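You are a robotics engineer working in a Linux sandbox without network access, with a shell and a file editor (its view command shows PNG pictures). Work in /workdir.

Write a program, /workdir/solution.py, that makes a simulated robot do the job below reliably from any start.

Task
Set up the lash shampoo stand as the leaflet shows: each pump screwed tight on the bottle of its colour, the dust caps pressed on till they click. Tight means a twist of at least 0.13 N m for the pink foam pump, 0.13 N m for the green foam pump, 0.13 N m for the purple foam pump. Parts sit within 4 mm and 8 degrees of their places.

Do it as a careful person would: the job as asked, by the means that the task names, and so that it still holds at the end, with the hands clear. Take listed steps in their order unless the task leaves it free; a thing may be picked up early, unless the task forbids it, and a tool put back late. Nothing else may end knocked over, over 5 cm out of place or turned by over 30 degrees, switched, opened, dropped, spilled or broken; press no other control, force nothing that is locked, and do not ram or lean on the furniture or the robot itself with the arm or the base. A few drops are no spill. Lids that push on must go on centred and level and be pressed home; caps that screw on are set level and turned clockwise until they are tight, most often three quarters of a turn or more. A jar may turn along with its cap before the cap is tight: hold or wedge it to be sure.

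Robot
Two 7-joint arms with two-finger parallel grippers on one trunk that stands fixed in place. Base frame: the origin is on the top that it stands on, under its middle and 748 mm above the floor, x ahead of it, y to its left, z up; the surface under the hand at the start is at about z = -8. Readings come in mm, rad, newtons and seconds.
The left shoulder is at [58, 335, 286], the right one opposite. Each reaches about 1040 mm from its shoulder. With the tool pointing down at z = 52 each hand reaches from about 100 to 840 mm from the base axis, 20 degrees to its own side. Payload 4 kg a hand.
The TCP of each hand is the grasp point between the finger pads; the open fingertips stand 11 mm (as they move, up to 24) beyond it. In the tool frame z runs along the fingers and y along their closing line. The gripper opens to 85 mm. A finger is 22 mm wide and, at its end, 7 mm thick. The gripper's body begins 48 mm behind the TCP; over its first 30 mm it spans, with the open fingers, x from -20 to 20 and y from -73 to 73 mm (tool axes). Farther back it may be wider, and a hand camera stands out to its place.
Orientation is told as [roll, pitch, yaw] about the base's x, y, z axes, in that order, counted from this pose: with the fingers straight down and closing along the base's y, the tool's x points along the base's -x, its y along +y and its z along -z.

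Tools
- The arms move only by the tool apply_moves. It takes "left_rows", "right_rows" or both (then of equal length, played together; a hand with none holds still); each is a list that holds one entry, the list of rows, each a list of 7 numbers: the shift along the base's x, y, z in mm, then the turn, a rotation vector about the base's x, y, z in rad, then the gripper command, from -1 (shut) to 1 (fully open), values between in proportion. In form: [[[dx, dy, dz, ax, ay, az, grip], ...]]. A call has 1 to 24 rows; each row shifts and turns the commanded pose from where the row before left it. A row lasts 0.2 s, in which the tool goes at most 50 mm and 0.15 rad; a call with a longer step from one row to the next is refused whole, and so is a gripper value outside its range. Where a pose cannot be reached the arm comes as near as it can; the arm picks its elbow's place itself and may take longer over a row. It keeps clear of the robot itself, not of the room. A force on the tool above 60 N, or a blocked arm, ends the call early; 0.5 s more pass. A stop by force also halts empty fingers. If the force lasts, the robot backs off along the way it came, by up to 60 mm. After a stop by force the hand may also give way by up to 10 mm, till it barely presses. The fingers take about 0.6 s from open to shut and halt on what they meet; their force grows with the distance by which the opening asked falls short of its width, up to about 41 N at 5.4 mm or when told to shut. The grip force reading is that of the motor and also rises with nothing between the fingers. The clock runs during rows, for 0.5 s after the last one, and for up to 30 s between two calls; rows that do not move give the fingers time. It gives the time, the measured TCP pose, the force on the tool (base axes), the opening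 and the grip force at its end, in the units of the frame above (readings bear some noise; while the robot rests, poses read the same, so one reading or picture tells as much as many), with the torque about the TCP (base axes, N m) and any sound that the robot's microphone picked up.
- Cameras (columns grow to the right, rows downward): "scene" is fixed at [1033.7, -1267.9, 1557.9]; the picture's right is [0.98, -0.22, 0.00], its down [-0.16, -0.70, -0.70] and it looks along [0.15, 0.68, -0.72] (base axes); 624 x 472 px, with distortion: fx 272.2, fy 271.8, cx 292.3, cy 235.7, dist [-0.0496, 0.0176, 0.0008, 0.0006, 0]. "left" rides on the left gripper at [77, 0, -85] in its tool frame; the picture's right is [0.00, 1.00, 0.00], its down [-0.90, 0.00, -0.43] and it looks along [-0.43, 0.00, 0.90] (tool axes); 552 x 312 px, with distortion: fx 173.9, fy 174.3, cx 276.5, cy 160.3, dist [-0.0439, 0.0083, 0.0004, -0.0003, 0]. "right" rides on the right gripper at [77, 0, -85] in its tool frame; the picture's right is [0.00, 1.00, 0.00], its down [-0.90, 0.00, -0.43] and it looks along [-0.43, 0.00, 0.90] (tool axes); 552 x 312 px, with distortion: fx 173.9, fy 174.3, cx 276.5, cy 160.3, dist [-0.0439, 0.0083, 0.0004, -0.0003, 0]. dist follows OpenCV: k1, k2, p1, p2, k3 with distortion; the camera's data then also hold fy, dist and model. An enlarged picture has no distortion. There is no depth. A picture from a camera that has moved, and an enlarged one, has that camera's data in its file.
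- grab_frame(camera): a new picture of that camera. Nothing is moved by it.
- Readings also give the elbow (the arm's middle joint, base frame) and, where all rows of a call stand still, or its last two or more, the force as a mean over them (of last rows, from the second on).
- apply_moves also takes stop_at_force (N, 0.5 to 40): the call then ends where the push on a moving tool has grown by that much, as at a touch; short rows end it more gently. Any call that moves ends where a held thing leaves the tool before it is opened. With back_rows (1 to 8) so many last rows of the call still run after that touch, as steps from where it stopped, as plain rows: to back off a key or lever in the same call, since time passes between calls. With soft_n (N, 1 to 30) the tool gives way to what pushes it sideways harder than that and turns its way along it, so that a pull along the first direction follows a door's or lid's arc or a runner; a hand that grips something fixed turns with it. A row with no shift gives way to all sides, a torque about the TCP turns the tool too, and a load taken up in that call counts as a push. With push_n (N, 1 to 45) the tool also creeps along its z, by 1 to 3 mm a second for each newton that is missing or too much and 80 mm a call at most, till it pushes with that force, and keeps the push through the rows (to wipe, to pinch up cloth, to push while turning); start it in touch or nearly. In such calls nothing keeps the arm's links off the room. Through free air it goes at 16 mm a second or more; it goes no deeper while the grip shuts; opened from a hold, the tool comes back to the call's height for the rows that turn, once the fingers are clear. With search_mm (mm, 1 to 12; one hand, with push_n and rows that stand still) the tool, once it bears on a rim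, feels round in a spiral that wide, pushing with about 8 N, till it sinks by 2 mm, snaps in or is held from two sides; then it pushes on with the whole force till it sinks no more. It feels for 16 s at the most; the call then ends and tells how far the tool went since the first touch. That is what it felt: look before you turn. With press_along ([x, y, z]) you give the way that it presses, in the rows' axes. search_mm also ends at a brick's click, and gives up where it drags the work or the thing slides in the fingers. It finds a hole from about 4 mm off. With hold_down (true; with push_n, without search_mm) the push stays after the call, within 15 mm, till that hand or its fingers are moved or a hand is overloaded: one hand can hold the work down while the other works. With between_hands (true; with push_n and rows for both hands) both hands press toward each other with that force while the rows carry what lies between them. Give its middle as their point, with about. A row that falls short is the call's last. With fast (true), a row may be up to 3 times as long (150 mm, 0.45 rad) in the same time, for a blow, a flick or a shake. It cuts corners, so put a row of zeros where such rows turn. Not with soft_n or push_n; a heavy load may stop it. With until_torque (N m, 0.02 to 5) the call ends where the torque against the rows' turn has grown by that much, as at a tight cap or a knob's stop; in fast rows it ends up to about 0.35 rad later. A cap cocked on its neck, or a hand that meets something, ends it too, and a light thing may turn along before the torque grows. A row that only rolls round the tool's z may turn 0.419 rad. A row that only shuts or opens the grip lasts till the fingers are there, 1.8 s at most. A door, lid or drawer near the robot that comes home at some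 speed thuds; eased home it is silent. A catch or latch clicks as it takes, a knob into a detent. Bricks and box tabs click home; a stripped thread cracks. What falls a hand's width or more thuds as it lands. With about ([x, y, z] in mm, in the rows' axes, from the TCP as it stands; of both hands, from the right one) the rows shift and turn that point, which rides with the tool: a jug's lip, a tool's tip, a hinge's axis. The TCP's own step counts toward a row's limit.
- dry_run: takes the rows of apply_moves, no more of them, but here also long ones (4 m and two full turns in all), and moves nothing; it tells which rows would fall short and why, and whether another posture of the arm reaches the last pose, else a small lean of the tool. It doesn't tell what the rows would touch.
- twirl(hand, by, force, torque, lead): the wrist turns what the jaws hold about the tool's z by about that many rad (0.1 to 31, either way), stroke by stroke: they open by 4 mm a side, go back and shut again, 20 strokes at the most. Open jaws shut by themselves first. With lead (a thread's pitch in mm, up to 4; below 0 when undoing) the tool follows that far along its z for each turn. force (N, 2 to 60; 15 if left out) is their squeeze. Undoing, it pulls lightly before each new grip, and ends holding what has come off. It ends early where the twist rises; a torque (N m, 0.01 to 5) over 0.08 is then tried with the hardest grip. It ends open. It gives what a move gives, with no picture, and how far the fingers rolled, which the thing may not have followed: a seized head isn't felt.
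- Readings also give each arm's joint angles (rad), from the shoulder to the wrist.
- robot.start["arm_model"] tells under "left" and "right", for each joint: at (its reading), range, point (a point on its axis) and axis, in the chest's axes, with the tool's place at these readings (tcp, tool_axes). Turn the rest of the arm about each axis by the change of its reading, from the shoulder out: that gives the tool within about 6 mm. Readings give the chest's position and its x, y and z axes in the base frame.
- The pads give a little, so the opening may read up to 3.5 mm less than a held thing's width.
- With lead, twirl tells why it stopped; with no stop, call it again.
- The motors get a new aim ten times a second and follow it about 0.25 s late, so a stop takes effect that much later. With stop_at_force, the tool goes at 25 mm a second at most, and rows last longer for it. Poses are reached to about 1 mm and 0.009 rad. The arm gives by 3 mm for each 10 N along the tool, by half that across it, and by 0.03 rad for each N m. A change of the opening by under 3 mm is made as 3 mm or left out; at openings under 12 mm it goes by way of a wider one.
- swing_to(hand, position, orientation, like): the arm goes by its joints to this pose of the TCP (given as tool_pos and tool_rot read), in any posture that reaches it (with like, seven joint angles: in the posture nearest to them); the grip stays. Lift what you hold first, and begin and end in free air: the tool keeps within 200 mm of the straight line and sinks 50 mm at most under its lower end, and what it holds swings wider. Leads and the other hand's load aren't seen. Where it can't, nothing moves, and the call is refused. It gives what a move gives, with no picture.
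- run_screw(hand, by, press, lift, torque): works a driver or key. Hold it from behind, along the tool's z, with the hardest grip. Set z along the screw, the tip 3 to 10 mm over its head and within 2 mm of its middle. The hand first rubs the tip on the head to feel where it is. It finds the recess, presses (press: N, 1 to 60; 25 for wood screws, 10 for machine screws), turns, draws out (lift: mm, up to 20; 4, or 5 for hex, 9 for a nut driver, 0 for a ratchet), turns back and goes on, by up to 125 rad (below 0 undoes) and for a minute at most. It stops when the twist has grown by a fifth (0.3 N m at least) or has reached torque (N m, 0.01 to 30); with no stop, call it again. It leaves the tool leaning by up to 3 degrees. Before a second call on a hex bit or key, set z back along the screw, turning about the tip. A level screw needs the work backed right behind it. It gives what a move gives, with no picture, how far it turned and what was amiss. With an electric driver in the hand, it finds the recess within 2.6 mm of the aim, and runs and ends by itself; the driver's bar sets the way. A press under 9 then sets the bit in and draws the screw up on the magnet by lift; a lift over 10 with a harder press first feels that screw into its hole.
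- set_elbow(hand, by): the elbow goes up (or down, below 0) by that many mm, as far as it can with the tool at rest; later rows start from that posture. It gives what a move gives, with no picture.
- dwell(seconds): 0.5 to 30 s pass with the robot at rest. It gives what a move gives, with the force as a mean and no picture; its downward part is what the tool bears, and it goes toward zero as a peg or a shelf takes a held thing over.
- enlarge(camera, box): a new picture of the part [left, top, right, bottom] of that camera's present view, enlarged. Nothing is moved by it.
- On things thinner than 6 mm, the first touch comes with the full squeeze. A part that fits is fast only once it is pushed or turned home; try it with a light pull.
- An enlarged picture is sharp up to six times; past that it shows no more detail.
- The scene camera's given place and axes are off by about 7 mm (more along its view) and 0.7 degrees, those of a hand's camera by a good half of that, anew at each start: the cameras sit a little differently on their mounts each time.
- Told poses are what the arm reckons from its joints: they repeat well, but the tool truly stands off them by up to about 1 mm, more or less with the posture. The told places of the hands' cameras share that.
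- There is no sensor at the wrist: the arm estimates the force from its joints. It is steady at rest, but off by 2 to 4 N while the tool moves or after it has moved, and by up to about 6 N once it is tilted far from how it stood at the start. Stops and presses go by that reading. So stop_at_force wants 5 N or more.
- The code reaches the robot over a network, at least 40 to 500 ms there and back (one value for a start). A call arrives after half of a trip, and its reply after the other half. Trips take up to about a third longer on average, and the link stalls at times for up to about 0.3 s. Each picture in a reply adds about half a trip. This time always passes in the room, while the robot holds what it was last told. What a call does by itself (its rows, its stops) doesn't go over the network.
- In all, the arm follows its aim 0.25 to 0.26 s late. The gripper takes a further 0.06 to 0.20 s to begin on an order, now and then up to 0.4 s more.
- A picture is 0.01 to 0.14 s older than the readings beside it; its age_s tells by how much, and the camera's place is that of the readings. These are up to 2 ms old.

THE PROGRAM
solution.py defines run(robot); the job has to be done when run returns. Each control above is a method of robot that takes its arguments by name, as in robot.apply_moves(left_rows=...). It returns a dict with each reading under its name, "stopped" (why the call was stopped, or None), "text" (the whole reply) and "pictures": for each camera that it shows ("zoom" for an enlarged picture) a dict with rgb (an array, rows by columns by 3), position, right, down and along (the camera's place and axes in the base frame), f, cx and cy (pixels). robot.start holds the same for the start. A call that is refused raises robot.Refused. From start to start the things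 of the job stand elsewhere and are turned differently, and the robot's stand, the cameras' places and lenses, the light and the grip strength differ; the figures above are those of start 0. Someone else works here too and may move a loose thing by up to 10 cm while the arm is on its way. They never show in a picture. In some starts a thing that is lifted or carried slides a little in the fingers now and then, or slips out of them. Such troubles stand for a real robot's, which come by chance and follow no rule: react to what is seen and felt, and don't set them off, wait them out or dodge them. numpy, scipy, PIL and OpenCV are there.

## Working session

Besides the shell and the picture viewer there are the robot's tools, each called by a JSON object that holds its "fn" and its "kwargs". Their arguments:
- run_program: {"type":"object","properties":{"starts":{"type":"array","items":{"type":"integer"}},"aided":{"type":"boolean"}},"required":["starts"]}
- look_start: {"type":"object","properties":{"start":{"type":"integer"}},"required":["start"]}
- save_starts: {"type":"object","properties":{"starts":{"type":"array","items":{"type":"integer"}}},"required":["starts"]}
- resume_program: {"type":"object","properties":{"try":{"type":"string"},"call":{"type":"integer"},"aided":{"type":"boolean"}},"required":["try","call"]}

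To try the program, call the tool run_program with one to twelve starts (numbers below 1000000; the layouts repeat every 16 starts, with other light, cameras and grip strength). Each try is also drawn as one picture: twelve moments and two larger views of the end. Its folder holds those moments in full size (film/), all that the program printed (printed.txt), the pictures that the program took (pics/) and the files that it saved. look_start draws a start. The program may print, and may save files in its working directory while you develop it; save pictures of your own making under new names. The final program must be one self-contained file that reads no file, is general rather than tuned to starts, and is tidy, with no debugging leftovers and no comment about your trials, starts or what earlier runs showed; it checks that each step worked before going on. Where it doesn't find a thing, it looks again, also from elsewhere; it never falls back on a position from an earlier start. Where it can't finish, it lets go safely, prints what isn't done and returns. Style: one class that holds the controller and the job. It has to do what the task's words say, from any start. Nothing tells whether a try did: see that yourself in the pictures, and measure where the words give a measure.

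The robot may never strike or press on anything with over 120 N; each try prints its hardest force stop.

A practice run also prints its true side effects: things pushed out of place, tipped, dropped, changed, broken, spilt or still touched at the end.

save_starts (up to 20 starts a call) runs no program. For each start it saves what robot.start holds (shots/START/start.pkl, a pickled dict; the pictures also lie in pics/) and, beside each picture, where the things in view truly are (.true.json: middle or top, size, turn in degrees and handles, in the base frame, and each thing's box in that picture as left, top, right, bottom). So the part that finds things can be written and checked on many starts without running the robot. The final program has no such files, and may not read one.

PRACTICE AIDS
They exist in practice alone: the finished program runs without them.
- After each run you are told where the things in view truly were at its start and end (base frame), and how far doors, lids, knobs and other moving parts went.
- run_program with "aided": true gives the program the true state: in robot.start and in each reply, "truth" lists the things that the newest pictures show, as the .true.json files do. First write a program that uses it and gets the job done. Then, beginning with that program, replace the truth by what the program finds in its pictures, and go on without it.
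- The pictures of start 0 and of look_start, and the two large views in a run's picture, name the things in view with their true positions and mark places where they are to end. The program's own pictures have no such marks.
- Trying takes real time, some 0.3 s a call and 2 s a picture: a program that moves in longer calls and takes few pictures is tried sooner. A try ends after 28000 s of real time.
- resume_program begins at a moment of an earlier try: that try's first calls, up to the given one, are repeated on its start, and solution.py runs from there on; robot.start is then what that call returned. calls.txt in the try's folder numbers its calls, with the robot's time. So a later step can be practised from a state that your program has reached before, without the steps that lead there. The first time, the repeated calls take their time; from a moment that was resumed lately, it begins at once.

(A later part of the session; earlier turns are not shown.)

```bash
cd /workdir; sed -n 312,340p src/00_head.py; cat src/20_grasp.py src/50_handle.py
```

```text
            half_angle = np.arccos(limits[k] / (rise[k] * norm(eye[:2])))
            for out in heading(np.arctan2(eye[1], eye[0]) + np.array([half_angle, -half_angle])):
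                along = rise[k] * UP + flare[k] * out
                points = stations[k] * UP + radii[k] * out + share * along
                edges.append(np.hstack([points, np.tile(unit(along), (len(share), 1))]))
    edges = np.vstack(edges)
    sight = unit(eye - edges[:, :3])
    rays = edges[:, None, :3] + np.geomspace(1, 90, 22)[:, None] * sight[:, None]
    inside = norm(rays[..., :2]) < np.interp(rays[..., 2], stations, radii) - 0.25
    return edges[~inside.any(1) & (norm(np.cross(edges[:, 3:], sight)) > 0.3)]


def edge_map(rgb):
    """Per pixel: the squared contrast of the edge there times the cosine and sine of twice its direction."""
    smooth = cv2.GaussianBlur(rgb.astype(np.float32), (0, 0), 1.0)
    bands = cv2.transform(smooth, np.array([[0.33, 0.34, 0.33], [0.7, -0.7, 0], [0, -0.7, 0.7]]))
    across, down = (cv2.Sobel(bands, -1, *order, scale=1 / 8) for order in ((1, 0), (0, 1)))
    light = cv2.blur(bands[..., 0], (11, 11)) + 40
    return np.dstack([(down ** 2 - across ** 2).sum(2), -2 * (across * down).sum(2)]) / light[..., None] ** 2


def hue_map(rgb):
    """Per pixel: the cosine between its hue and that of each colour, and how strong its hue is."""
    red, green, blue = cv2.split(np.log(cv2.blur(rgb, (3, 3)).astype(np.float32) + 10))
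    strength, hue = cv2.cartToPolar(red - green, blue - green)
    return np.dstack([np.cos(hue - HUES[colour]) for colour in COLOURS]), strength[..., None]


def colour_map(rgb):
    # ------------------------------------------------------------------ planning grasps

    @staticmethod
    def part_pose(part):
        return make_pose(part.foot, axis_frame(part.axis))

    @staticmethod
    def grip_poses(grip, rolls):
        """Tool poses in a part's frame. The fingers slant from the part's axis, with the camera on either
        side, and meet the axis 'depth' beyond the TCP; at roll 0 the hand stands out along the part's x."""
        z = np.array([-np.sin(grip.slant), 0.0, -np.cos(grip.slant)])
        y = np.array([0.0, grip.side, 0.0])
        pose = make_pose(UP * grip.station - z * grip.depth, np.stack([np.cross(y, z), y, z], -1))
        return make_pose(np.zeros(3), yaw_matrix(rolls)) @ pose

    @staticmethod
    def grips(kind, holds, slants, lying, play=11.0):
        """The ways for either hand to grip a part at these holds and slants (degrees)."""
        depths = {"bottle": (6, 11), "pump": (6, 11, 16), "cap": (10, 15), "brush": (19, 22, 25)}[kind]
        for hand, (station, width, reluctance), slant, side in itertools.product(HANDS, holds, np.radians(slants), (1, -1)):
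            for depth in (depths if width > 25 or kind == "brush" else (16, 21)) if lying else (10 if kind == "cap" else 6,):
                yield Record(hand=hand, station=station, width=width, opening=width + play, slant=slant, side=side,
                             depth=depth, cost=reluctance + 0.08 * depth)

    def rate(self, hand, poses, ways, opening, skip, load=None, least=0.8):
        """The cost of standing at each pose and of the straight ways (shifts) to and from it."""
        stops = np.stack([poses] + [shifted(poses, way * share) for way in ways for share in (0.25, 0.6, 1.0)], 1)
        arm = self.posture(hand, stops)
        strain = np.maximum(self.strain(arm).max(1), (np.abs(arm.roll).max(1) - 2.3) / 0.6)
        cost = np.full(len(poses), np.inf)
        able = np.flatnonzero(strain < 1)
        if len(able):
            gap = self.room(hand, stops[able], opening, skip, load)
            gap = np.minimum(gap[:, 0], gap[:, 1:].min(1, initial=np.inf) - 1)
            tight = 3 * np.exp(-np.maximum(gap, 0) / 3) + 1.5 * np.exp(-np.maximum(gap, 0) / 12)
            cost[able] = np.where(gap > least, 2.5 * strain[able] ** 2 + tight, np.inf)
        return cost

    def rate_picks(self, grip, poses, skip):
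        return grip.cost + self.rate(grip.hand, poses, [-60 * poses[:, :3, 2]], grip.opening, skip)

    def seat_options(self, hand, kind, in_hand, width, seat):
        """Tool poses that stand a held part on a seat of the stand, and their costs."""
        foot = transform(self.fixed["stand"], [seat])[0]
        poses = make_pose(foot, yaw_matrix(np.radians(np.arange(0, 360, 10.0)))) @ np.linalg.inv(in_hand)
        return poses, self.rate(hand, poses, [UP * (SEAT_WAY[kind] + HOVER), -50 * poses[:, :3, 2]], width + 10, [])

    def rate_seating(self, grip, kind, seat):
        in_hand = np.linalg.inv(self.grip_poses(grip, 0.0))
        return self.seat_options(grip.hand, kind, in_hand, grip.width, seat)[1].min() + 1.2 * grip.slant ** 2

    @staticmethod
    def staleness(part, poses):
        """An added cost for tool poses like those that were of no use with a part."""
        return sum(4 * np.exp(-(turn_between(poses, earlier) / 0.35) ** 2 - (norm(poses[:, :3, 3] - earlier[:3, 3]) / 25) ** 2)
                   for earlier in part.tried)

    def grasps(self, part, seat=None, play=11.0):
        """Grasps, the best first, by which a part can be put on a seat in one go; with no seat, lifted at all."""
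        lying, holds = abs(part.axis[2]) < 0.7, HOLDS[part.kind]
        rolls = np.radians(np.arange(-45, 46, 7.5) if lying else np.arange(0, 360, 15.0))
        if lying:
            slants = range(30, 151, 12) if seat is None else (25, 35, 45, 55, 65, 78, 90)
        else:
            slants = (0, 12, 24, 34, 44, 55) if part.axis[2] > 0 else (125, 135, 145)
        found, seating = [], {}
        for grip in self.grips(part.kind, holds if seat is None else holds[:1], slants, lying, play):
            poses = self.part_pose(part) @ self.grip_poses(grip, rolls)
            costs = self.rate_picks(grip, poses, [part]) + (3 * rolls ** 2 if lying else 0)
            if seat is None:
                costs += 1.5 * np.arccos(np.clip(-poses[:, 2, 2], -1, 1)) ** 2
            elif np.isfinite(costs).any():
                key = grip.hand, grip.slant, grip.side
                seating[key] = seating[key] if key in seating else self.rate_seating(grip, part.kind, seat)
                costs += seating[key]
            costs += self.staleness(part, poses)
            found += [Record(grip=grip, pose=pose, cost=cost) for pose, cost in zip(poses, costs) if np.isfinite(cost)]
        return sorted(found, key=lambda grasp: grasp.cost)

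    def way_out(self, part, grasp):
        """The shifts by which a gripped part is drawn clear of what stands over it, if there are any."""
        if part.axis[2] > 0.9:
            return [unit(UP + part.axis) * (95 if part.kind == "pump" else 45)]
        hand, width = grasp.grip.hand, grasp.grip.width
        load = placed(np.linalg.inv(grasp.pose) @ self.part_pose(part), part_spheres(part.kind))
        least = min(1.0, self.room(hand, shifted(grasp.pose, UP * 6), width, [part], load) - 1.5)
        best, best_cost = None, np.inf
        for rise, distance in itertools.product((18, 8), (0, 25, 50, 80, 115)):
            for aside in distance * heading(np.radians(np.arange(0, 360, 30.0 if distance else 360.0))):
                corners = np.array([UP * rise, UP * rise + aside, UP * 85 + aside])
                poses = shifted(grasp.pose, np.vstack([np.linspace(a, b, 9) for a, b in zip(corners, corners[1:])]))
                gaps = self.room(hand, poses, width, [part], load)
                cost = distance / 40 + 3 * np.exp(-gaps.min() / 5) + 3 * np.exp(-gaps[9:].min() / 5)
                if gaps.min() > least and cost < best_cost and self.strain(self.posture(hand, poses)).max() < 1:
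                    best, best_cost = list(corners), cost
        return best

    def pushes(self, part):
        """Pushes with the shut fingertips, the best first, that move a part toward free room."""
        spheres = placed(self.part_pose(part), part_spheres(part.kind))
        ways = heading(np.radians(np.arange(0, 360, 20.0)))
        moved = spheres[:, :3] + ways[:, None, None] * np.linspace(0, PUSH_WAY, 5)[:, None, None]
        gaps = np.minimum(self.gaps(moved, [part, "floor"]) - spheres[:, 3], 20)
        gains = gaps[:, -1].mean(1) + 2 * gaps[:, 1:].min(2).mean(1) - np.maximum(self.overhang(moved[:, -1]).max(1) + 40, 0) / 3
        leans = np.vstack([np.zeros(3), 0.55 * heading(np.radians(np.arange(0, 360, 60.0)))])
        found = []
        for k, quarter in itertools.product(np.argsort(-gains)[:7], range(4)):
            axes = turn_matrix(leans) @ yaw_matrix(np.arctan2(ways[k, 1], ways[k, 0]) + quarter * np.pi / 2) @ TOOL_DOWN
            places = list(itertools.product(spheres[::2], (-0.3, 0.3, 0.7), (0, 12)))
            tips = np.array([sphere[:3] + UP * height * sphere[3] - ways[k] * (sphere[3] + (14, 10)[quarter % 2] + back)
                             for sphere, height, back in places])
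            poses = make_pose(tips[:, None] - fingertip(0) * axes[:, :, 2], axes).reshape(-1, 4, 4)
            costs = np.add.outer([2 * height + back / 6 - sphere[3] / 8 for sphere, height, back in places], 3 * norm(leans)).ravel()
            for hand in HANDS:
                total = costs - gains[k] / 5 + self.rate(hand, poses, [-60 * poses[:, :3, 2]], 0.0, [])
                able = np.flatnonzero(np.isfinite(total))
                total = total[able] + self.rate(hand, poses[able], [ways[k] * PUSH_WAY], 0.0, [part])
                found += [Record(hand=hand, pose=pose, way=ways[k] * PUSH_WAY, cost=cost)
                          for pose, cost in zip(poses[able], total + self.staleness(part, poses[able])) if np.isfinite(cost)]
        return sorted(found, key=lambda push: push.cost)

    def rest_options(self, hand, seat):
        """Tool poses that set the held part down, first those on a tray nearby from where it goes on well."""
        held = self.held[hand]
        kind, station = held.part.kind, HOLDS[held.part.kind][0][0]
        spots = np.array([(x, y, self.table + 3) for x in MAP_X[::20] for y in MAP_Y[::20]])
        spots = spots[self.overhang(spots) < -55]
        spots[:, 2] += TRAY_FLOOR * (self.gaps(spots) < 0)
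        turns = yaw_matrix(np.radians(np.arange(0, 360, 22.5)))
        spheres, options = part_spheres(kind), []
        for lying in (True, False) if kind in ("bottle", "cap") else (True,):
            frames = turns @ axis_frame(heading(0.0)) if lying else turns
            offsets = lying * (UP * spheres[:, 3].max() - station * frames[:, :, 2])
            rests = make_pose(spots[:, None] + offsets, frames).reshape(-1, 4, 4)
            rests = rests[(self.gaps(transform(shifted(rests, UP * 20), spheres[:, :3])) - spheres[:, 3]).min(1) > 15]
            standing_out = -np.linalg.inv(held.in_hand)[:3, 2]
            roll = make_pose(np.zeros(3), yaw_matrix(-np.arctan2(standing_out[1], standing_out[0])))
            poses = rests @ roll @ np.linalg.inv(held.in_hand)
            costs = 0.6 * self.rate(hand, poses, [UP * 50, -50 * poses[:, :3, 2]], held.width + 10, [])
            costs += sum(norm(poses[:, :2, 3] - end[:2, 3]) for end in (self.pose(hand), self.fixed["stand"])) / 170
            costs += (self.gaps(poses[:, :3, 3] * (1, 1, 0) + UP * (self.table + 3)) > 0) * (1.0 if kind == "pump" else 4.0)
            keep = np.argsort(costs)[:min(250, np.isfinite(costs).sum())]
            onward = np.full(len(keep), 30.0)
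            for grip in self.grips(kind, HOLDS[kind][:1], (40, 55, 78) if lying else (0, 30), lying):
                seating = self.rate_seating(grip, kind, seat)
                if np.isfinite(seating) and len(keep):
                    onward = np.minimum(onward, seating + self.rate_picks(grip, rests[keep] @ self.grip_poses(grip, 0.0), []))
            options += zip(costs[keep] + onward, poses[keep])
        return [pose for _, pose in sorted(options, key=lambda option: option[0])]

    # ------------------------------------------------------------------ handling parts

    def take(self, part, grasps):
        """Picks a part up by the first grasp that the arm can get to; returns the hand, or None."""
        for grasp in distinct(grasps, lambda grasp: grasp.pose, 10):
            hand, goal, way_out = grasp.grip.hand, grasp.pose, self.way_out(part, grasp)
            self.opening[hand] = grasp.grip.opening
            if way_out and self.travel(hand, shifted(goal, -60 * goal[:3, 2]), [goal] + [shifted(goal, way) for way in way_out]):
                break
        else:
            return None
        before = part.foot + grasp.grip.station * part.axis
        self.confirm(part, hand)
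        goal = shifted(goal, (part.foot + grasp.grip.station * part.axis - before) * (1, 1, 0))
        self.move(hand, shifted(goal, -22 * goal[:3, 2]))
        part.tried.append(goal)
        if self.lower(hand, goal, 8.0) and norm(self.pose(hand)[:3, 3] - goal[:3, 3]) > 4:
            raise Trouble(f"the fingers met something on their way to the {self.name(part)}")
        self.settle(hand, goal)
        opening = self.set_jaws(hand, grasp.grip.width - SQUEEZE[part.kind])
        if not -3.8 < opening - grasp.grip.width < 4.5:
            raise Trouble(f"the fingers did not close on the {self.name(part)}")
        in_hand = np.linalg.inv(self.pose(hand)) @ self.part_pose(part)
        axis = unit(in_hand[:3, 2] * (1, 0, 1))
        held_point = (in_hand[:3, 3] + grasp.grip.station * in_hand[:3, 2]) * (1, 0, 1)
        self.held[hand] = Record(part=part, width=grasp.grip.width, opening=opening, tries=0,
                                 in_hand=make_pose(held_point - grasp.grip.station * axis, axis_frame(axis)))
        part.foot, part.seat = None, None
        for way in way_out:
            self.move(hand, shifted(goal, way), 20.0)
        self.check_hold(hand)
        return hand

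    def nudge(self, part):
        """Pushes a part that can't be gripped where it lies a little way toward free room."""
        for push in distinct(self.pushes(part), lambda push: push.pose, 8):
            hand, hover, end = push.hand, shifted(push.pose, -60 * push.pose[:3, 2]), shifted(push.pose, push.way)
            self.opening[hand] = 1.0
            if self.travel(hand, hover, [push.pose, end]):
                part.tried.append(push.pose)
                if not self.lower(hand, push.pose):
                    self.move(hand, end, 10.0, stop_at_force=7)
                    self.move(hand, shifted(self.pose(hand), -0.15 * push.way))
                    self.note(part, shifted(self.part_pose(part), 0.7 * (self.pose(hand)[:3, 3] - push.pose[:3, 3])))
                return self.back_off()
        raise Trouble(f"found no way to grip the {self.name(part)}")

    def check_hold(self, hand):
        """Looks at how the held part lies in the fingers; returns by how far its ends have slid."""
        held, tool = self.held[hand], self.pose(hand)
        kind, before = held.part.kind, tool @ held.in_hand
        view = self.look(hand, self.middle(kind, before), 0.55 * SHAPES[kind][-1][1] + 12)
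        freedom = np.array([[*tool[:3, 0], 0, 0, 0], [*tool[:3, 2], 0, 0, 0], [0, 0, 0, *(0.02 * tool[:3, 1])]])
        kept, score = self.fit(kind, before, [view], 0.4 * freedom, ["load"], (1.0, 0.5))
        guesses = [twisted(before, np.r_[shift * tool[:3, 2], turn * tool[:3, 1]], tool[:3, 3] + 12 * tool[:3, 2])
                   for shift in (-6, 0, 6, 12) for turn in (-0.4, -0.2, 0, 0.2, 0.4)]
        slid, slid_score = max((self.fit(kind, guess, [view], 3 * freedom, ["load"]) for guess in guesses),
                               key=lambda result: result[1])
        pose = slid if slid_score > max(1.15 * score, score + 0.07, SEEN + 0.03) else kept
        held.in_hand = np.linalg.inv(tool) @ pose
        ends = [(0, 0, 0), (0, 0, SHAPES[kind][-1][1])]
        return norm(transform(pose, ends) - transform(before, ends)).max()

    def let_go(self, hand):
        """Opens the fingers where the held part stands, and draws the hand back."""
        held, self.held[hand] = self.held[hand], None
        pose = self.pose(hand)
        self.note(held.part, pose @ held.in_hand)
        held.part.tried = []
        self.set_jaws(hand, held.width + 10)
        self.move(hand, shifted(pose, -20 * pose[:3, 2]), 10.0)
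        self.move(hand, shifted(pose, -55 * pose[:3, 2]))

    def set_down(self, hand, seat):
        """Sets the held part on a tray so that it can be taken by a better grasp."""
        for pose in distinct(self.rest_options(hand, seat), lambda pose: pose, 12):
            if self.travel(hand, shifted(pose, UP * 50), [pose]):
                self.check_hold(hand)
                self.move(hand, shifted(pose, UP * 15))
                self.lower(hand, shifted(pose, -UP * 8))
                return self.let_go(hand)
        raise Trouble(f"found no place to set the {self.name(self.held[hand].part)} down")

    def upright_over(self, hand, seat):
        """The pose, nearest to the hand's own, in which the held part stands on a seat."""
        part = self.pose(hand) @ self.held[hand].in_hand
        lean = np.cross(part[:3, 2], UP)
        axes = turn_matrix(unit(lean) * np.arctan2(norm(lean), part[2, 2])) @ part[:3, :3]
        return make_pose(transform(self.fixed["stand"], [seat])[0], axes) @ np.linalg.inv(self.held[hand].in_hand)

    def carry(self, hand, seat):
        """Brings the held part upright over its seat; tells whether the arm can."""
        held = self.held[hand]
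        rise = UP * (SEAT_WAY[held.part.kind] + HOVER)
        for _ in range(4):
            poses, costs = self.seat_options(hand, held.part.kind, held.in_hand, held.width, seat)
            costs += 0.15 * turn_between(poses, self.pose(hand))
            options = poses[np.argsort(costs)[:np.isfinite(costs).sum()]]
            if not any(self.travel(hand, shifted(pose, rise), [pose]) for pose in distinct(options, lambda pose: pose, 8)):
                return False
            if max(self.check_hold(hand), self.check_stand(hand)) < 4:
                break
        return True

    def insert(self, hand, seat):
        """Lowers the held part onto its seat, feeling round for the opening where it meets a rim."""
        held = self.held[hand]
        kind, goal = held.part.kind, self.upright_over(hand, seat)
        height, step = SEAT_WAY[kind] + 8, {"brush": 1.2, "bottle": 1.3}.get(kind, 2.0)
        offsets = [np.zeros(3)] + [step * ring_number * heading(2 * np.pi * k / (6 * ring_number))
                                   for ring_number in (1, 2) for k in range(6 * ring_number)]
        for taps, offset in enumerate(offsets):
            self.settle(hand, shifted(goal, offset + UP * height))
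            if not self.lower(hand, shifted(goal, offset - UP * 9)):
                raise Trouble(f"the {self.name(held.part)} met nothing where its seat should be")
            height = self.pose(hand)[2, 3] - goal[2, 3]
            if height < (6 if taps < 4 else min(SEAT_WAY[kind] - 10, 25)):
                return
            height += 4
            self.move(hand, shifted(self.pose(hand), UP * 4))
            if kind == "cap" and taps == 6:
                held.in_hand = held.in_hand @ CAP_FLIP
                raise Trouble("the cap seems to be upside down")
        raise Trouble(f"the {self.name(held.part)} did not go in")

    def back_off(self):
        """Takes both hands out from among the things after a step that failed."""
        for hand in HANDS:
            pose, held = self.pose(hand), self.held[hand]
            if pose[2, 3] > SAFE_HEIGHT - 40:
                continue
            if not held and self.state[hand + "_grasp_force"] > 3:
                self.set_jaws(hand, self.state[hand + "_opening"] + 10)
            load = self.load(hand)
            ways = [UP * 100, UP * 50] if held else [-70 * pose[:3, 2], UP * 70]
            costs = [self.rate(hand, shifted(pose, way / 2)[None], [way / 2], self.opening[hand], [], load, -50)[0] for way in ways]
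            self.move(hand, shifted(pose, ways[int(np.argmin(np.add(costs, (0, 0.5))))]), 20.0)

    def pick_up(self, part, seat):
        """Takes a part, if it can by a grasp that also serves to seat it; returns the hand, or None."""
        direct = self.grasps(part, seat)
        return (self.take(part, [grasp for grasp in direct if grasp.cost < 9]) or self.take(part, self.grasps(part))
                or self.take(part, direct) or self.take(part, self.grasps(part, play=5.0)))

    def holder(self, part):
        return next((hand for hand in HANDS if self.held[hand] and self.held[hand].part is part), None)

    def bring(self, part, seat):
        """Puts a part on its seat, with a change of grip where that is needed, and sees that it is there."""
        for _ in range(6):
            if not self.holder(part):
                self.locate(part)
                for other in [other for other in self.parts if other.in_doubt]:
                    with contextlib.suppress(Trouble):
                        self.locate(other, everywhere=False)
                if self.is_on(part, seat):
                    return
                if not self.pick_up(part, seat):
                    self.nudge(part)
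                    continue
            hand = self.holder(part)
            self.held[hand].tries += 1
            if self.held[hand].tries <= 2 and self.fit_to_seat(hand) and self.carry(hand, seat):
                self.insert(hand, seat)
                self.let_go(hand)
            else:
                self.set_down(hand, seat)
        raise Trouble(f"the {self.name(part)} does not sit in its place")

    def fit_to_seat(self, hand):
        """Whether the fingers hold the part by a stretch that stays clear of its seat."""
        held = self.held[hand]
        station = transform(np.linalg.inv(held.in_hand), [(0, 0, 12)])[0, 2]
        return abs(station - HOLDS[held.part.kind][0][0]) < 20

    def is_on(self, part, seat):
        """Whether a part stands on a seat; if so, it is taken to go with the stand from now on."""
        def miss():
            return transform(np.linalg.inv(self.fixed["stand"]), [part.seen_at])[0] - self.middle(part.kind, make_pose(seat, np.eye(3)))

        part.seat = None
        if part.axis[2] > 0.99 and abs(miss()[2]) < 7:
            if 3 < norm(miss()[:2]) < 110:
                self.check_stand(min(HANDS, key=lambda hand: hand in self.parked))
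            if norm(miss()[:2]) < 4.5:
                self.note_seated(part, seat)
        return part.seat is not None
```

```bash
cd /workdir; cat src/60_job.py src/dev_log.py; cat tmp/lg.py
```

```text
    # ------------------------------------------------------------------ making parts fast

    def over_seat(self, part, station, opening, least_turn):
        """Brings a hand upright over a seated part, where it can turn clockwise the farthest.

        Returns the hand and that angle."""
        poses = make_pose(part.foot + UP * (station + fingertip(opening)), yaw_matrix(np.radians(np.arange(0, 360, 10))) @ TOOL_DOWN)
        options = []
        for hand in HANDS:
            rolls = self.posture(hand, poses).roll
            order = [k for k in np.argsort(rolls) if abs(rolls[k]) < 2.5]
            costs = self.rate(hand, poses[order], [UP * 50], opening + 11, [part])
            for count in (28, 24, 19, 13, 7) if least_turn else (1,):
                for first in range(len(order) - count + 1):
                    cost = costs[first:first + count].mean() + 30 / (count + 3) + 0.5 * (hand in self.parked)
                    options += [(cost, hand, poses[order[first:first + count]])] if np.isfinite(cost) else []
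        for _, hand, arc in sorted(options, key=lambda option: option[0])[:40:2]:
            self.opening[hand] = 85.0
            if self.travel(hand, shifted(arc[0], UP * 50), [*arc[::6], arc[-1]]):
                if self.check_stand(hand) > 8:
                    raise Trouble("the stand has moved")
                return hand, np.radians(10) * (len(arc) - 1)
        raise Trouble(f"no hand gets over the {self.name(part)}")

    def stroke(self, hand, angle, readings):
        """Turns the gripped pump clockwise while bearing down on it; returns the twists that were felt."""
        self.play(hand, np.zeros((4, 6)), push_n=SCREW_PUSH)
        rows = int(np.ceil(angle / readings / 0.33))
        twists = [self.play(hand, [(0, 0, 0, 0, 0, -angle / readings / rows)] * rows, push_n=SCREW_PUSH)[hand + "_moment"][2]
                  for _ in range(readings)]
        self.play(hand, np.zeros((4, 6)), push_n=2)
        return twists

    def grip_shoulder(self, hand, pose):
        """Shuts the fingers on a pump's shoulder, just over its collar."""
        for _ in range(4):
            self.settle(hand, pose)
            width = self.set_jaws(hand, 0)
            if abs(width - SHOULDER_WIDTH) < 2:
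                return
            self.set_jaws(hand, SHOULDER_WIDTH + 14)
            pose = shifted(pose, UP * (1.5 if width > SHOULDER_WIDTH else -2.5))
        raise Trouble("the fingers did not find the pump's shoulder")

    def screw(self, pump):
        """Screws a pump down till it sinks no farther and resists with the twist that is asked for."""
        hand, angle = self.over_seat(pump, COLLAR_TOP, SHOULDER_WIDTH, True)
        start = make_pose(pump.foot + UP * (COLLAR_TOP + fingertip(SHOULDER_WIDTH)), self.pose(hand)[:3, :3])
        home = start[2, 3] - (pump.seat[2] - SEAT_HEIGHT["pump"] + THREAD_TRAVEL)
        self.opening[hand] = SHOULDER_WIDTH + 14
        self.move(hand, shifted(start, UP * 32))
        self.lower(hand, shifted(start, UP * 2), 8.0)
        turned, ends = 0.0, 0
        while ends < 3 and not pump.fast:
            at_end = turned > 2 * np.pi * (THREAD_TURNS + 0.4)
            self.grip_shoulder(hand, shifted(start, UP * 1.5))
            twist = np.mean(self.stroke(hand, min(angle, 2.0) if at_end else angle, 8 if at_end else 1))
            turned, ends = turned + angle, ends + at_end
            sunk, start[2, 3] = start[2, 3] - self.pose(hand)[2, 3], self.pose(hand)[2, 3]
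            self.note_seated(pump, np.subtract(pump.seat, UP * sunk))
            pump.fast = at_end and sunk < 0.6 and start[2, 3] < home + 2 and twist > TIGHT_TWIST + 0.05
            self.set_jaws(hand, SHOULDER_WIDTH + 14)
            if not pump.fast:
                back = pose_steps(np.array([self.pose(hand), start]))[0, 5] % (2 * np.pi)
                rows = int(np.ceil(back / 0.4))
                self.play(hand, [(0, 0, 2, 0, 0, 0)] + [(0, 0, 0, 0, 0, back / rows)] * rows * int(back < angle + 0.3))
        self.move(hand, shifted(self.pose(hand), UP * 55))
        if not pump.fast:
            raise Trouble(f"the {self.name(pump)} did not come tight")

    def press_home(self, cap):
        """Presses on a cap with the fingertips till it clicks or sits at the height of one that has."""
        length = SHAPES["cap"][-1][1]
        hand, _ = self.over_seat(cap, length + 4, 14.0, False)
        home = make_pose(cap.foot + UP * (length + fingertip(14.0)), self.pose(hand)[:3, :3])
        clicks, self.opening[hand] = self.clicks, 14.0
        self.settle(hand, shifted(home, UP * 14))
        if self.lower(hand, shifted(home, -UP * 4)) and self.pose(hand)[2, 3] < home[2, 3] + 9:
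            self.play(hand, np.zeros((8, 6)), push_n=CAP_PUSH)
            cap.fast = self.clicks > clicks or abs(self.pose(hand)[2, 3] - home[2, 3]) < 1.5
            self.play(hand, np.zeros((4, 6)), push_n=2)
        self.move(hand, shifted(home, UP * 50))
        if not cap.fast:
            raise Trouble("the cap did not click")

    # ------------------------------------------------------------------ the job

    def seat_for(self, part):
        """Where on the stand a part belongs: caps and brushes take the first seat that is free."""
        if part.seat is not None:
            return part.seat
        taken = [tuple(other.seat[:2]) for other in self.parts if other.kind == part.kind and other.seat is not None]
        places = [self.pockets[part.colour]] if part.colour else BRUSH_HOLES if part.kind == "brush" else POCKETS
        return np.array([*next(place for place in places if place not in taken), SEAT_HEIGHT[part.kind]])

    def install(self, part):
        clicks = self.clicks
        self.bring(part, self.seat_for(part))
        if part.kind == "pump":
            self.screw(part)
        elif part.kind == "cap" and self.clicks == clicks:
            self.press_home(part)
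        part.fast = True

    def difficulty(self, part):
        if self.holder(part):
            return -100.0
        grasps = self.grasps(part, self.seat_for(part)) if part.foot is not None else []
        return (grasps[0].cost if grasps else 12.0) + 5 * max(part.failures - 2, 0) - 20 * (part.foot is None)

    def attempt(self, step, *arguments):
        """Runs a step and tells whether it worked; if not, the hands are drawn clear."""
        try:
            step(*arguments)
            return True
        except (Trouble, self.robot.Refused) as trouble:
            print(f"Setback: {trouble}.")
            with contextlib.suppress(Trouble, self.robot.Refused):
                self.back_off()
            return False

    def install_all(self, kind):
        """Installs the parts of one kind, the easiest first; tells whether all are done."""
        while pending := [part for part in self.parts if part.kind == kind and not part.fast]:
            part = min(pending, key=self.difficulty) if len(pending) > 1 else pending[0]
            part.failures += not self.attempt(self.install, part)
            if part.failures >= ATTEMPTS:
                return False
        return True

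    def clear_hand(self, hand):
        if self.held[hand]:
            self.set_down(hand, self.seat_for(self.held[hand].part))
        self.park(hand)

    def run(self):
        if any(self.attempt(self.get_bearings) for _ in range(3)):
            all(self.install_all(kind) for kind in ("bottle", "pump", "cap", "brush"))
        for hand in sorted(HANDS, key=lambda hand: self.held[hand] is None):
            any(self.attempt(self.clear_hand, hand) for _ in range(2))
        undone = [self.name(part) for part in self.parts if not part.fast]
        print(f"Not done: {', '.join(undone)}." if undone else "The stand is set up.")


def run(robot):
    LashStandJob(robot).run()


# ---- dev only: logging wrapper
import pickle, time, copy, os
np.set_printoptions(precision=1, suppress=True, linewidth=220)
cv2.setNumThreads(1)
Base = LashStandJob
class LashStandJob(Base):
    n = 0; depth = 0; truth = {}; log = None; pics = 0
    def say(self, *a):
        print(f"[{self.n} {self.state['t']:.0f}s cpu{time.process_time():.0f}]" + " " * self.depth, *a, flush=True)
    def snapshot(self, field=False):
        return {k: ({a: b for a, b in v.items() if a not in ('pictures', 'arm_model')} if k == 'state' else v) for k, v in vars(self).items() if k not in ('robot', 'log', 'depth') and (field or k != 'field')}
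    def dump(self, tag, **data):
        if self.log is None: self.log = open('log.pkl', 'wb')
        pickle.dump((tag, self.n, data), self.log); self.log.flush()
    def call(self, control, **a):
        r = super().call(control, **a); self.n += 1
        for t in r.get('truth') or []:
            if 'size' in t and control == 'enlarge': self.seen.append(t)
        extra = [l.split(';')[0].replace('the force on the tool changed by as much as was asked', 'F')[:150] for l in r['text'].split('\n') if l.startswith(('heard', 'stopped')) or 'short' in l]
        if extra:
            h = 'left' if 'left_rows' in a else 'right'
            self.say('   !', extra, r.get(h + '_tool_pos'), r.get(h + '_contact_force'))
        return r
    seen = []
    def can_follow(self, hand, path):
        real = self.robot; got = []
        self.robot = Record(Refused=real.Refused, dry_run=lambda **a: got.append(real.dry_run(**a)) or got[-1])
        try: ok = super().can_follow(hand, path)
        finally: self.robot = real
        self.n += 1
        if not ok:
            self.say('   dry run refused', hand, path[-1][:3, 3], got[0]['text'][:330].replace('\n', ' ') if got else 'REFUSED')
            self.dump('dry', state=self.snapshot(), hand=hand, path=path, text=got[0]['text'] if got else '')
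        return ok
    def picture(self, hand, box):
        self.seen = []
        v = super().picture(hand, box); self.pics += 1; v.id = self.n
        self.dump('view', id=v.id, truth=self.seen, load=v.load, jpg=cv2.imencode('.jpg', v.rgb, [cv2.IMWRITE_JPEG_QUALITY, 97, cv2.IMWRITE_JPEG_SAMPLING_FACTOR, cv2.IMWRITE_JPEG_SAMPLING_FACTOR_444])[1],
                  **{k: getattr(v, k) for k in ('hand', 'f', 'told', 'tool', 'centre', 'opening')})
        return v
    def err(self, kind, pose, colour=None):
        n = dict(bottle='foamer bottle', pump='foam pump', cap='dust cap', brush='cleansing brush', stand='foamer stand')[kind]
        c = pose[:3, 3] + pose[:3, 2] * (SHAPES[kind][-1][1] / 2 if kind in SHAPES else -16)
        T = [t for t in self.seen if n in t['name'] and (not colour or colour in t['name'])]
        if not T: return ''
        t = min(T, key=lambda t: norm(c - t['centre']))
        return f"err {c - t['centre']} tilt {np.degrees(np.arccos(np.clip(pose[2, 2], -1, 1))):.0f}/{t['tilt']} yaw {t['yaw']}"
    def fit(self, *a, **k):
        r = super().fit(*a, **k); self.last_fit = r; self.scores.append(r[1]); return r
    scores = []
    def recognise(self, part, pose, views, size=4.0):
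        self.dump('recognise', state=self.snapshot(), part=[p is part for p in self.parts].index(True), pose=pose, views=[v.id for v in views], size=size)
        ok = super().recognise(part, pose, views, size); p, s = self.last_fit
        if ok: p = self.part_pose(part); s = s if abs(p[2, 2]) > .9999 or abs(p[2, 2]) < .96 else self.scores[-2]
        self.say('recognise', self.name(part), size, [v.id for v in views], ok, f'{s:.2f} col {self.colour_share(part, p, views):.2f}', self.middle(part.kind, p), 'moved', self.middle(part.kind, p) - self.middle(part.kind, pose), self.err(part.kind, p, part.colour))
        return ok
    def confirm(self, part, hand):
        st = pickle.dumps(self.snapshot()); a = part.seen_at
        try: super().confirm(part, hand)
        finally:
            self.dump('confirm', state=pickle.loads(st), hand=hand, views=[self.n]); p, s = self.last_fit
            self.say('confirm', f'{s:.2f}', 'moved', self.middle(part.kind, p) - a, self.err(part.kind, p, part.colour))
    def search(self, part, views, rests):
        self.dump('search', state=self.snapshot(), part=[p is part for p in self.parts].index(True), views=[v.id for v in views], rests=rests)
        r = super().search(part, views, rests)
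        self.say('search', self.name(part), len(views), [(round(float(s), 2), self.middle(part.kind, p).round().tolist(), round(float(p[2, 2]), 1)) for p, s in r[:4]]); return r
    def check_hold(self, hand):
        self.scores = []; st = pickle.dumps(self.snapshot()); r = super().check_hold(hand); h = self.held[hand]
        self.dump('hold', state=pickle.loads(st), hand=hand, after=h.in_hand, views=[self.n])
        self.say('hold', f'slid {r:.1f} scores {self.scores[0]:.2f} {max(self.scores):.2f} w {self.state[hand + "_opening"]}', self.err(h.part.kind, self.pose(hand) @ h.in_hand, h.part.colour)); return r
    def check_stand(self, hand):
        self.scores = []; st = pickle.dumps(self.snapshot()); r = super().check_stand(hand)
        self.dump('stand', state=pickle.loads(st), hand=hand, after=self.fixed['stand'], views=[self.n])
        self.say('stand', f'moved {r:.1f} score {self.scores[0]:.2f}', self.err('stand', self.fixed['stand'])); return r
    def stroke(self, hand, *a):
        r = super().stroke(hand, *a); self.say('stroke', hand, np.round(a, 1), 'z', self.pose(hand)[:3, 3], 'w', self.state[hand + '_opening'], np.round(r, 2).tolist(), f'mean {np.mean(r):.3f}'); return r
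    def way_out(self, part, g):
        r = super().way_out(part, g)
        self.say('grasp %s st%d sl%d side%d d%d c%.1f' % (g.grip.hand, g.grip.station, round(np.degrees(g.grip.slant)), g.grip.side, g.grip.depth, g.cost), None if r is None else r[-1]); return r
    def set_jaws(self, hand, opening):
        r = super().set_jaws(hand, opening)
        if r > opening + 1 or opening < 15: self.say('jaws', round(float(opening), 1), r, self.state[hand + '_grasp_force'])
        return r
    def go(self, hand, goal, then=()):
        r = super().go(hand, goal, then)
        if not r: self.say('   no way', hand, self.pose(hand)[:3, 3], goal[:3, 3]); self.dump('noway', state=self.snapshot(), hand=hand, goal=goal, then=then)
        return r
    def attempt(self, step, *a):
        self.dump('attempt', state=self.snapshot()); self.say('==', step.__name__, *[self.name(x) if isinstance(x, Record) else x for x in a])
        return super().attempt(step, *a)
    def get_bearings(self):
        if RESUME:
            f = open(f'/workdir/runs/{RESUME[0]}/log.pkl', 'rb'); state = self.state
            while True:
                tag, n, data = pickle.load(f)
                if tag == 'field': self.field = data['field']; self.field.distance = self.field.distance.astype(np.float32)
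                if tag == 'attempt' and n == RESUME[1]: break
            vars(self).update(data['state']); self.state.update(state); return
        super().get_bearings()
        if self.field: self.dump('field', field=Record(origin=self.field.origin, cell=self.field.cell, distance=np.clip(np.rint(self.field.distance), -100, 127).astype(np.int8)))
        self.say('table', round(self.table, 1), {k: (p[:2, 3].round().tolist(), round(np.degrees(np.arctan2(p[1, 0], p[0, 0])))) for k, p in self.fixed.items()})
def _trace(name):
    inner = getattr(LashStandJob, name)
    def traced(self, *a, **k):
        self.say(name, *[self.name(x) if isinstance(x, Record) else x for x in a if isinstance(x, (Record, str))]); self.depth += 1
        try: return inner(self, *a, **k)
        finally: self.depth -= 1
    traced.__name__ = name; setattr(LashStandJob, name, traced)
for _n in 'locate nudge set_down carry insert let_go screw press_home back_off survey_table'.split(): _trace(_n)
RESUME = None
exec(open('/workdir/tmp/data.py').read())
class Log:
    def __init__(s,run):
        s.ev=[]; f=open(f'/workdir/runs/{run}/log.pkl','rb'); s.field=None; s.raw={}; s.cache={}
        while True:
            try: e=pickle.load(f)
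            except (EOFError,pickle.UnpicklingError): break
            if e[0]=='view': s.raw[e[2]['id']]=e[2]
            elif e[0]=='field': s.field=e[2]['field']; s.field.distance=s.field.distance.astype(np.float32)
            else: s.ev.append(e)
    def event(s,n,tag=None,k=0):
        E=[e for e in s.ev if (tag is None or e[0]==tag)]; m=min(E,key=lambda e:abs(e[1]-n))[1]
        return [e for e in E if e[1]==m][k][2]
    def job(s,n,tag=None,k=0):
        j=LashStandJob.__new__(LashStandJob); j.field=s.field; vars(j).update(pickle.loads(pickle.dumps(s.event(n,tag,k)['state']))); return j
    def view(s,i):
        if i not in s.cache:
            d=dict(s.raw[i]); v=Record(**d); v.rgb=cv2.imdecode(d['jpg'],1); j=s.job(i); j.held={h:None for h in HANDS}; j.prepare(v); v.load=d['load']; s.cache[i]=v
        return s.cache[i]
    def show(s,i,z=1,tag=None):
        v=s.view(i); j=s.job(i,tag); im=cv2.resize(bgr(v),None,fx=z,fy=z,interpolation=cv2.INTER_CUBIC)
        for p in j.parts:
            if p.foot is not None: draw(j,v,p.kind,j.part_pose(p),[p],im,z)
        h=j.held[v.hand]
        if h: draw(j,v,h.part.kind,v.tool@h.in_hand,['load'],im,z)
        cv2.putText(im,str(i),(3,14),0,.5,(0,0,255),1); return im
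def plan_view(j,z=3):
    H=(j.field.distance<0).sum(2).T*8.
    im=cv2.applyColorMap(np.uint8(np.clip(H*.85,0,255)),cv2.COLORMAP_TURBO); im[H==0]=0; im=cv2.resize(im,None,fx=z,fy=z,interpolation=0)
    px=lambda q:((q[...,:2]-j.field.origin[:2]+4)/8*z).astype(np.int32)
    for pose,half in j.boxes([]):
        q=transform(pose,np.array([(-1,-1,1),(1,-1,1),(1,1,1),(-1,1,1)])*half); cv2.polylines(im,[px(q)],True,(255,255,255),1)
    for p in j.parts:
        if p.foot is not None:
            for s in placed(j.part_pose(p),part_spheres(p.kind)): cv2.circle(im,tuple(int(v) for v in px(s)),int(s[3]/8*z),dict(pink=(180,120,255),green=(0,255,0),purple=(255,0,160)).get(p.colour,(200,200,200)),-1)
    return im
```

```bash
cd /workdir; cat src/30_camera.py src/45_locate.py
```

```text
    # ------------------------------------------------------------------ cameras

    def camera_pose(self, view):
        return view.told @ self.camera_error[view.hand]

    def project(self, view, points):
        """Pixels (column, row) of points in a picture; far outside it for points behind the camera."""
        pose = self.camera_pose(view)
        local = (points - pose[:3, 3]) @ pose[:3, :3]
        return local[..., :2] * view.f / np.maximum(local[..., 2:], 1e-3) + view.centre

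    def rays(self, view, pixels):
        local = np.concatenate([(pixels - view.centre) / view.f, np.ones(pixels.shape[:-1] + (1,))], -1)
        return unit(local @ self.camera_pose(view)[:3, :3].T)

    def picture(self, hand, box):
        """An undistorted picture of a part of the hand camera's view."""
        shot = self.call("enlarge", camera=hand, box=[int(round(v)) for v in box])["pictures"]["zoom"]
        told = make_pose(shot["position"], np.column_stack([shot["right"], shot["down"], shot["along"]]))
        return self.prepare(Record(hand=hand, rgb=np.asarray(shot["rgb"]), f=shot["f"], told=told, tool=self.pose(hand),
                                   centre=np.array([shot["cx"], shot["cy"]]), opening=self.state[hand + "_opening"]))

    def prepare(self, view):
        """Adds to a picture its colours, its edges and their noise, and where the fingers are in it."""
        view.colours, view.edges = colour_map(view.rgb), edge_map(view.rgb)
        view.noise = max(np.percentile(norm(view.edges[::3, ::3]), 35) ** 0.5, 0.002)
        spheres = hand_spheres(view.opening)
        spheres = spheres[spheres[:, 2] > -80]
        view.fingers, view.load = placed(view.tool, spheres), placed(view.tool, self.load(view.hand))
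        view.clear = np.pad(np.ones(np.subtract(view.rgb.shape[:2], 8), np.float32), 4)
        for sphere, pixel in zip(view.fingers, self.project(view, view.fingers[:, :3])):
            radius = view.f * (1.2 * sphere[3] + 3) / ((sphere[:3] - view.told[:3, 3]) @ view.told[:3, 2])
            cv2.circle(view.clear, [int(v) for v in pixel], int(radius), 0, -1)
        return view

    def look(self, hand, target, radius):
        """A picture that is enlarged on a ball around a point."""
        lens = self.lenses[hand]
        size = np.array(PICTURE_SIZE, float)
        local = transform(np.linalg.inv(self.pose(hand) @ CAMERA_MOUNT), [target])[0]
        middle = local[:2] / max(local[2], 20) * lens["f"] + (lens["cx"], lens["cy"])
        half = size / 2 * np.clip(2 * radius * lens["f"] / max(local[2], 20) / size[1], 1 / 6, 1)
        middle = np.clip(middle, half, size - half)
        return self.picture(hand, [*(middle - half), *(middle + half)])

    def vantages(self, hand, target, distance, sights=None):
        """Tool poses from which the camera sees a point clear of the fingers, and their costs."""
        yaws = yaw_matrix(np.radians(np.arange(0, 360, 20.0)))
        leans = np.concatenate([np.zeros((1, 3))] + [lean * heading(np.radians(np.arange(0, 360, 45.0)))
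                                                     for lean in (0.3, 0.6)])
        axes = (turn_matrix(leans)[:, None] @ yaws @ TOOL_DOWN).reshape(-1, 3, 3)
        poses = np.concatenate([make_pose(target - axes @ (CAMERA_MOUNT[:3, 3] + far * SIGHT_LINE), axes)
                                for far in (distance, distance + 70)])
        cost = self.rate(hand, poses, [], 85.0, [], self.load(hand), 18.0) + np.repeat([0.0, 1.5], len(axes))
        able = np.isfinite(cost)
        poses, cost = poses[able], cost[able]
        eyes = (poses @ CAMERA_MOUNT)[:, :3, 3]
        sights = np.array([target + 25 * UP]) if sights is None else sights
        share = np.linspace(0.02, 0.9, 40)[:, None]
        lines = sights[None, :, None] * (1 - share) + eyes[:, None, None] * share
        return poses, cost + 8 * (self.gaps(lines, self.parts).min(-1) < 1).mean(-1)

    def look_around(self, hand, target, distance, radius, count, by_turning=False, sights=None):
        """Pictures of a place from several sides; 'by_turning' also turns the camera widely between them."""
        poses, cost = self.vantages(hand, target, distance, sights)
        directions = poses[:, :3, :3] @ SIGHT_LINE
        self.opening[hand] = self.opening[hand] if self.held[hand] else 85.0
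        views = []
        for _ in range(count + 5):
            turn = Rotation.from_matrix(poses[:, :3, :3] @ self.pose(hand)[:3, :3].T).magnitude() if len(poses) else 0
            total = cost + 0.5 * turn + 3 * (1 + directions[:, 2])
            if len(views) == count or not np.isfinite(total).any():
                break
            best = np.argmin(total)
            alike = np.arccos(np.clip(directions @ directions[best], -1, 1))
            apart = Rotation.from_matrix(poses[:, :3, :3] @ poses[best, :3, :3].T).magnitude()
            if self.travel(hand, poses[best]):
                views.append(self.look(hand, target, radius))
                cost = cost + 6 * np.exp(-(alike / 0.4) ** 2) + (10 * np.exp(-(apart / 1.3) ** 2) if by_turning else 0)
            cost[apart < 0.5] = np.inf
        return views

    def survey(self, hand):
        """Pairs of wide pictures, and enlarged ones, from well above the hand's side of the table."""
        side = 1 if hand == "left" else -1
        self.opening[hand] = 85.0
        self.move(hand, shifted(self.pose(hand), UP * (SAFE_HEIGHT - self.pose(hand)[2, 3])))
        pairs, close = [], []
        for x, y, lean in SURVEY_STOPS[hand]:
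            outward = np.array([x, y, 0]) - self.shoulder(hand)
            yaw = side * max(0.0, side * np.arctan2(outward[1], outward[0]) + 0.15)
            axes = yaw_matrix(yaw) @ turn_matrix([0, -lean, 0]) @ TOOL_DOWN
            stop, pair = make_pose([x, y, SAFE_HEIGHT], axes), []
            for shift, left in ((-22, 6), (22, 256)):
                if self.travel(hand, shifted(stop, shift * axes[:, 1])):
                    pair.append(self.picture(hand, [0, 0, 552, 312]))
                    close.append(self.picture(hand, [left, 15, left + 290, 180]))
            pairs += [pair] if len(pair) == 2 else []
        return pairs, close

    # ------------------------------------------------------------------ keeping track of things

    def survey_table(self):
        surveys = [self.survey(hand) for hand in sorted(HANDS, key=lambda hand: hand in self.parked)]
        return [first + second for first, second in zip(*surveys)]

    def close_views(self, target, distance, radius, count, sights=None):
        """Pictures of a place from several sides, by the hand that is better placed for it."""
        views = []
        for hand in sorted(HANDS, key=lambda hand: norm(target - self.shoulder(hand)) + 170 * (hand in self.parked)):
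            if len(views) < count:
                views += self.look_around(hand, target, distance, radius, count - len(views), sights=sights)
        return views

    def get_bearings(self):
        """Surveys the table, calibrates the cameras on the stand, and finds all that stands there."""
        for hand in HANDS:
            self.move(hand, shifted(self.pose(hand), UP * max(SAFE_HEIGHT - self.pose(hand)[2, 3], 0)))
        pairs, close = self.survey_table()
        wide = [view for pair in pairs for view in pair]
        self.fixed, self.field = {}, None
        pose, score = max((self.find_stand(wide, table) for table in (-10.0, 0.0)), key=lambda result: result[1])
        if score < HINT:
            raise Trouble("the stand is nowhere to be seen")
        self.fixed["stand"] = pose
        above = self.best_views(close, pose[:3, 3], 16)
        self.calibrate(above)
        points = self.obstacle_points(pairs)
        self.find_leaflet(points, wide)
        self.map_obstacles(points)
        around = [view for hand in HANDS[::-1] for view in self.look_around(hand, self.fixed["stand"][:3, 3], 245, 95, 5, True)]
        self.calibrate(around + above)
        self.read_dots(around + above)
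        points = self.obstacle_points(pairs)
        self.field = None
        self.find_leaflet(points, wide)
        self.find_trays(close)
        doubtful = self.find_parts(close)
        self.map_obstacles(points)
        for part in doubtful:
            with contextlib.suppress(Trouble):
                self.locate(part, everywhere=False)

    def read_dots(self, views):
        """Gives each colour the pocket behind the dot of that colour."""
        dots = transform(self.fixed["stand"], [(x, y, 0) for x, y in DOTS])[None]
        likeness = sum(sample(hue_map(view.rgb)[0] * view.clear[..., None], self.project(view, dots))[0] for view in views)
        order = max(itertools.permutations(range(3)), key=lambda order: likeness[order, range(3)].sum())
        self.pockets = {colour: POCKETS[k] for colour, k in zip(COLOURS, order)}

    def find_parts(self, views):
        """Finds the loose parts in the survey's pictures; returns those that need a closer look."""
        doubtful = []
        for _, alike in itertools.groupby(self.parts, self.name):
            found = None
            for part in alike:
                tray = self.fixed.get("pump tray" if part.kind in ("pump", "cap") else "bottle tray", self.fixed["stand"])
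                part.foot, part.seen_at = None, tray[:3, 3]
                found = found or self.search(part, views, RESTS[part.kind][:3 if part.kind == "pump" else 1])
                free = (result for result in found if self.gaps(self.middle(part.kind, result[0]), list(self.fixed)) > 0)
                pose, score = next(free, (None, 0.0))
                if score > HINT:
                    self.note(part, pose)
                if score < SEEN + 0.03:
                    doubtful.append(part)
        return doubtful

    def note(self, part, pose):
        part.foot, part.axis, part.seen_at = pose[:3, 3], pose[:3, 2], self.middle(part.kind, pose)

    def recognise(self, part, pose, views, size=4.0):
        """Whether the pictures show a part at about a pose; if so, notes just where."""
        pose, score = self.fit(part.kind, pose, views, self.looseness(pose, size, may_lean=True), [part])
        if abs(pose[2, 2]) > 0.96:
            upright = make_pose(np.zeros(3), axis_frame(UP * np.sign(pose[2, 2])))
            upright = shifted(upright, self.middle(part.kind, pose) - self.middle(part.kind, upright))
            upright, upright_score = self.fit(part.kind, upright, views, self.looseness(upright, 2.0), [part], (0.6, 0.2))
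            if upright_score > 0.85 * score:
                pose, score = upright, upright_score
        seen = score * self.colour_share(part, pose, views) > SEEN
        if seen:
            self.note(part, pose)
        return seen

    def inspect(self, part, pose):
        """Looks closely whether a part is at about a pose, and whether the loose ones round it still are at theirs."""
        middle = self.middle(part.kind, pose)
        views = self.close_views(middle, 215, 85, 2, sights=transform(pose, part_spheres(part.kind)[:, :3]) + 12 * UP)
        if not self.recognise(part, pose, views):
            return False
        for other in self.parts:
            if other is not part and other.foot is not None and other.seat is None:
                other_pose = self.part_pose(other)
                in_view = [len(self.visible_edges(view, other.kind, other_pose, [other])) > 55 for view in views]
                if all(in_view) and not self.recognise(other, other_pose, views, 2.0):
                    other.in_doubt = True
        return True

    def locate(self, part, everywhere=True):
        """Finds a part: where it was last seen, else round there, else anywhere on the table."""
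        part.in_doubt = False
        if part.foot is not None and self.inspect(part, self.part_pose(part)):
            return
        part.foot, part.seat = None, None
        scans = [lambda: self.close_views(np.r_[part.seen_at[:2], self.table + 30], 310, 170, 4)]
        for scan in scans + [lambda: self.survey_table()[1]] * everywhere:
            views = scan()
            found = self.search(part, views, RESTS[part.kind])
            if not found or found[0][1] < 1.5 * SEEN:
                found = sorted(found + self.search(part, views, ODD_RESTS[part.kind]), key=lambda result: -result[1])
            for pose, score in found[:3]:
                if part.kind == "cap" and pose[:3, 2] @ part.axis < -0.5:
                    pose = pose @ CAP_FLIP
                if score > HINT and self.inspect(part, pose):
                    return
        raise Trouble(f"the {self.name(part)} is nowhere to be seen")

    def confirm(self, part, hand):
        """A last look at a part from just before the grasp."""
        pose = self.part_pose(part)
        view = self.look(hand, part.seen_at, 0.55 * SHAPES[part.kind][-1][1] + 15)
        across, up, along = axis_frame(unit(part.seen_at - view.told[:3, 3])).T
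        freedom = np.array([[*(1.5 * across), 0, 0, 0], [*(1.5 * up), 0, 0, 0], [0, 0, 0, *(0.02 * along)]])
        found, score = self.fit(part.kind, pose, [view], freedom[:2 + (abs(part.axis[2]) < 0.9999)], [part])
        if score > 0.8 * SEEN and norm(found[:3, 3] - part.foot) < 7:
            self.note(part, found)
        elif len(self.visible_edges(view, part.kind, pose, [part])) > 40:
            unchanged = part.missed_at is not None and norm(part.missed_at - part.foot) < 4
            part.missed_at = part.foot
            if not unchanged:
                raise Trouble(f"the {self.name(part)} is no longer where it was")

    def check_stand(self, hand):
        """Looks where the stand is now and takes the seated parts along; returns by how far it has moved."""
        before = self.fixed["stand"]
        pose, score = self.fit("stand", before, [self.look(hand, before[:3, 3], 115)], level_freedom(1.5, 0, 0.012))
        if score < SEEN:
            views = self.look_around(hand, before[:3, 3], 300, 170, 3)
            pose, score = self.fit("stand", before, views, level_freedom(4, 0, 0.03))
            if score < SEEN:
                pose, score = self.find_stand(views, self.table)
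            if score < HINT:
                raise Trouble("the stand is no longer to be seen")
        self.fixed["stand"] = shifted(pose, UP * (before[2, 3] - pose[2, 3]))
        for part in self.parts:
            if part.seat is not None:
                self.note_seated(part, part.seat)
        corners = [(-POCKETS[0][0], 0, 0), (POCKETS[0][0], 0, 0)]
        return norm(transform(self.fixed["stand"], corners) - transform(before, corners)).max()

    def note_seated(self, part, seat):
        part.seat = seat
        self.note(part, make_pose(transform(self.fixed["stand"], [seat])[0], np.eye(3)))
```

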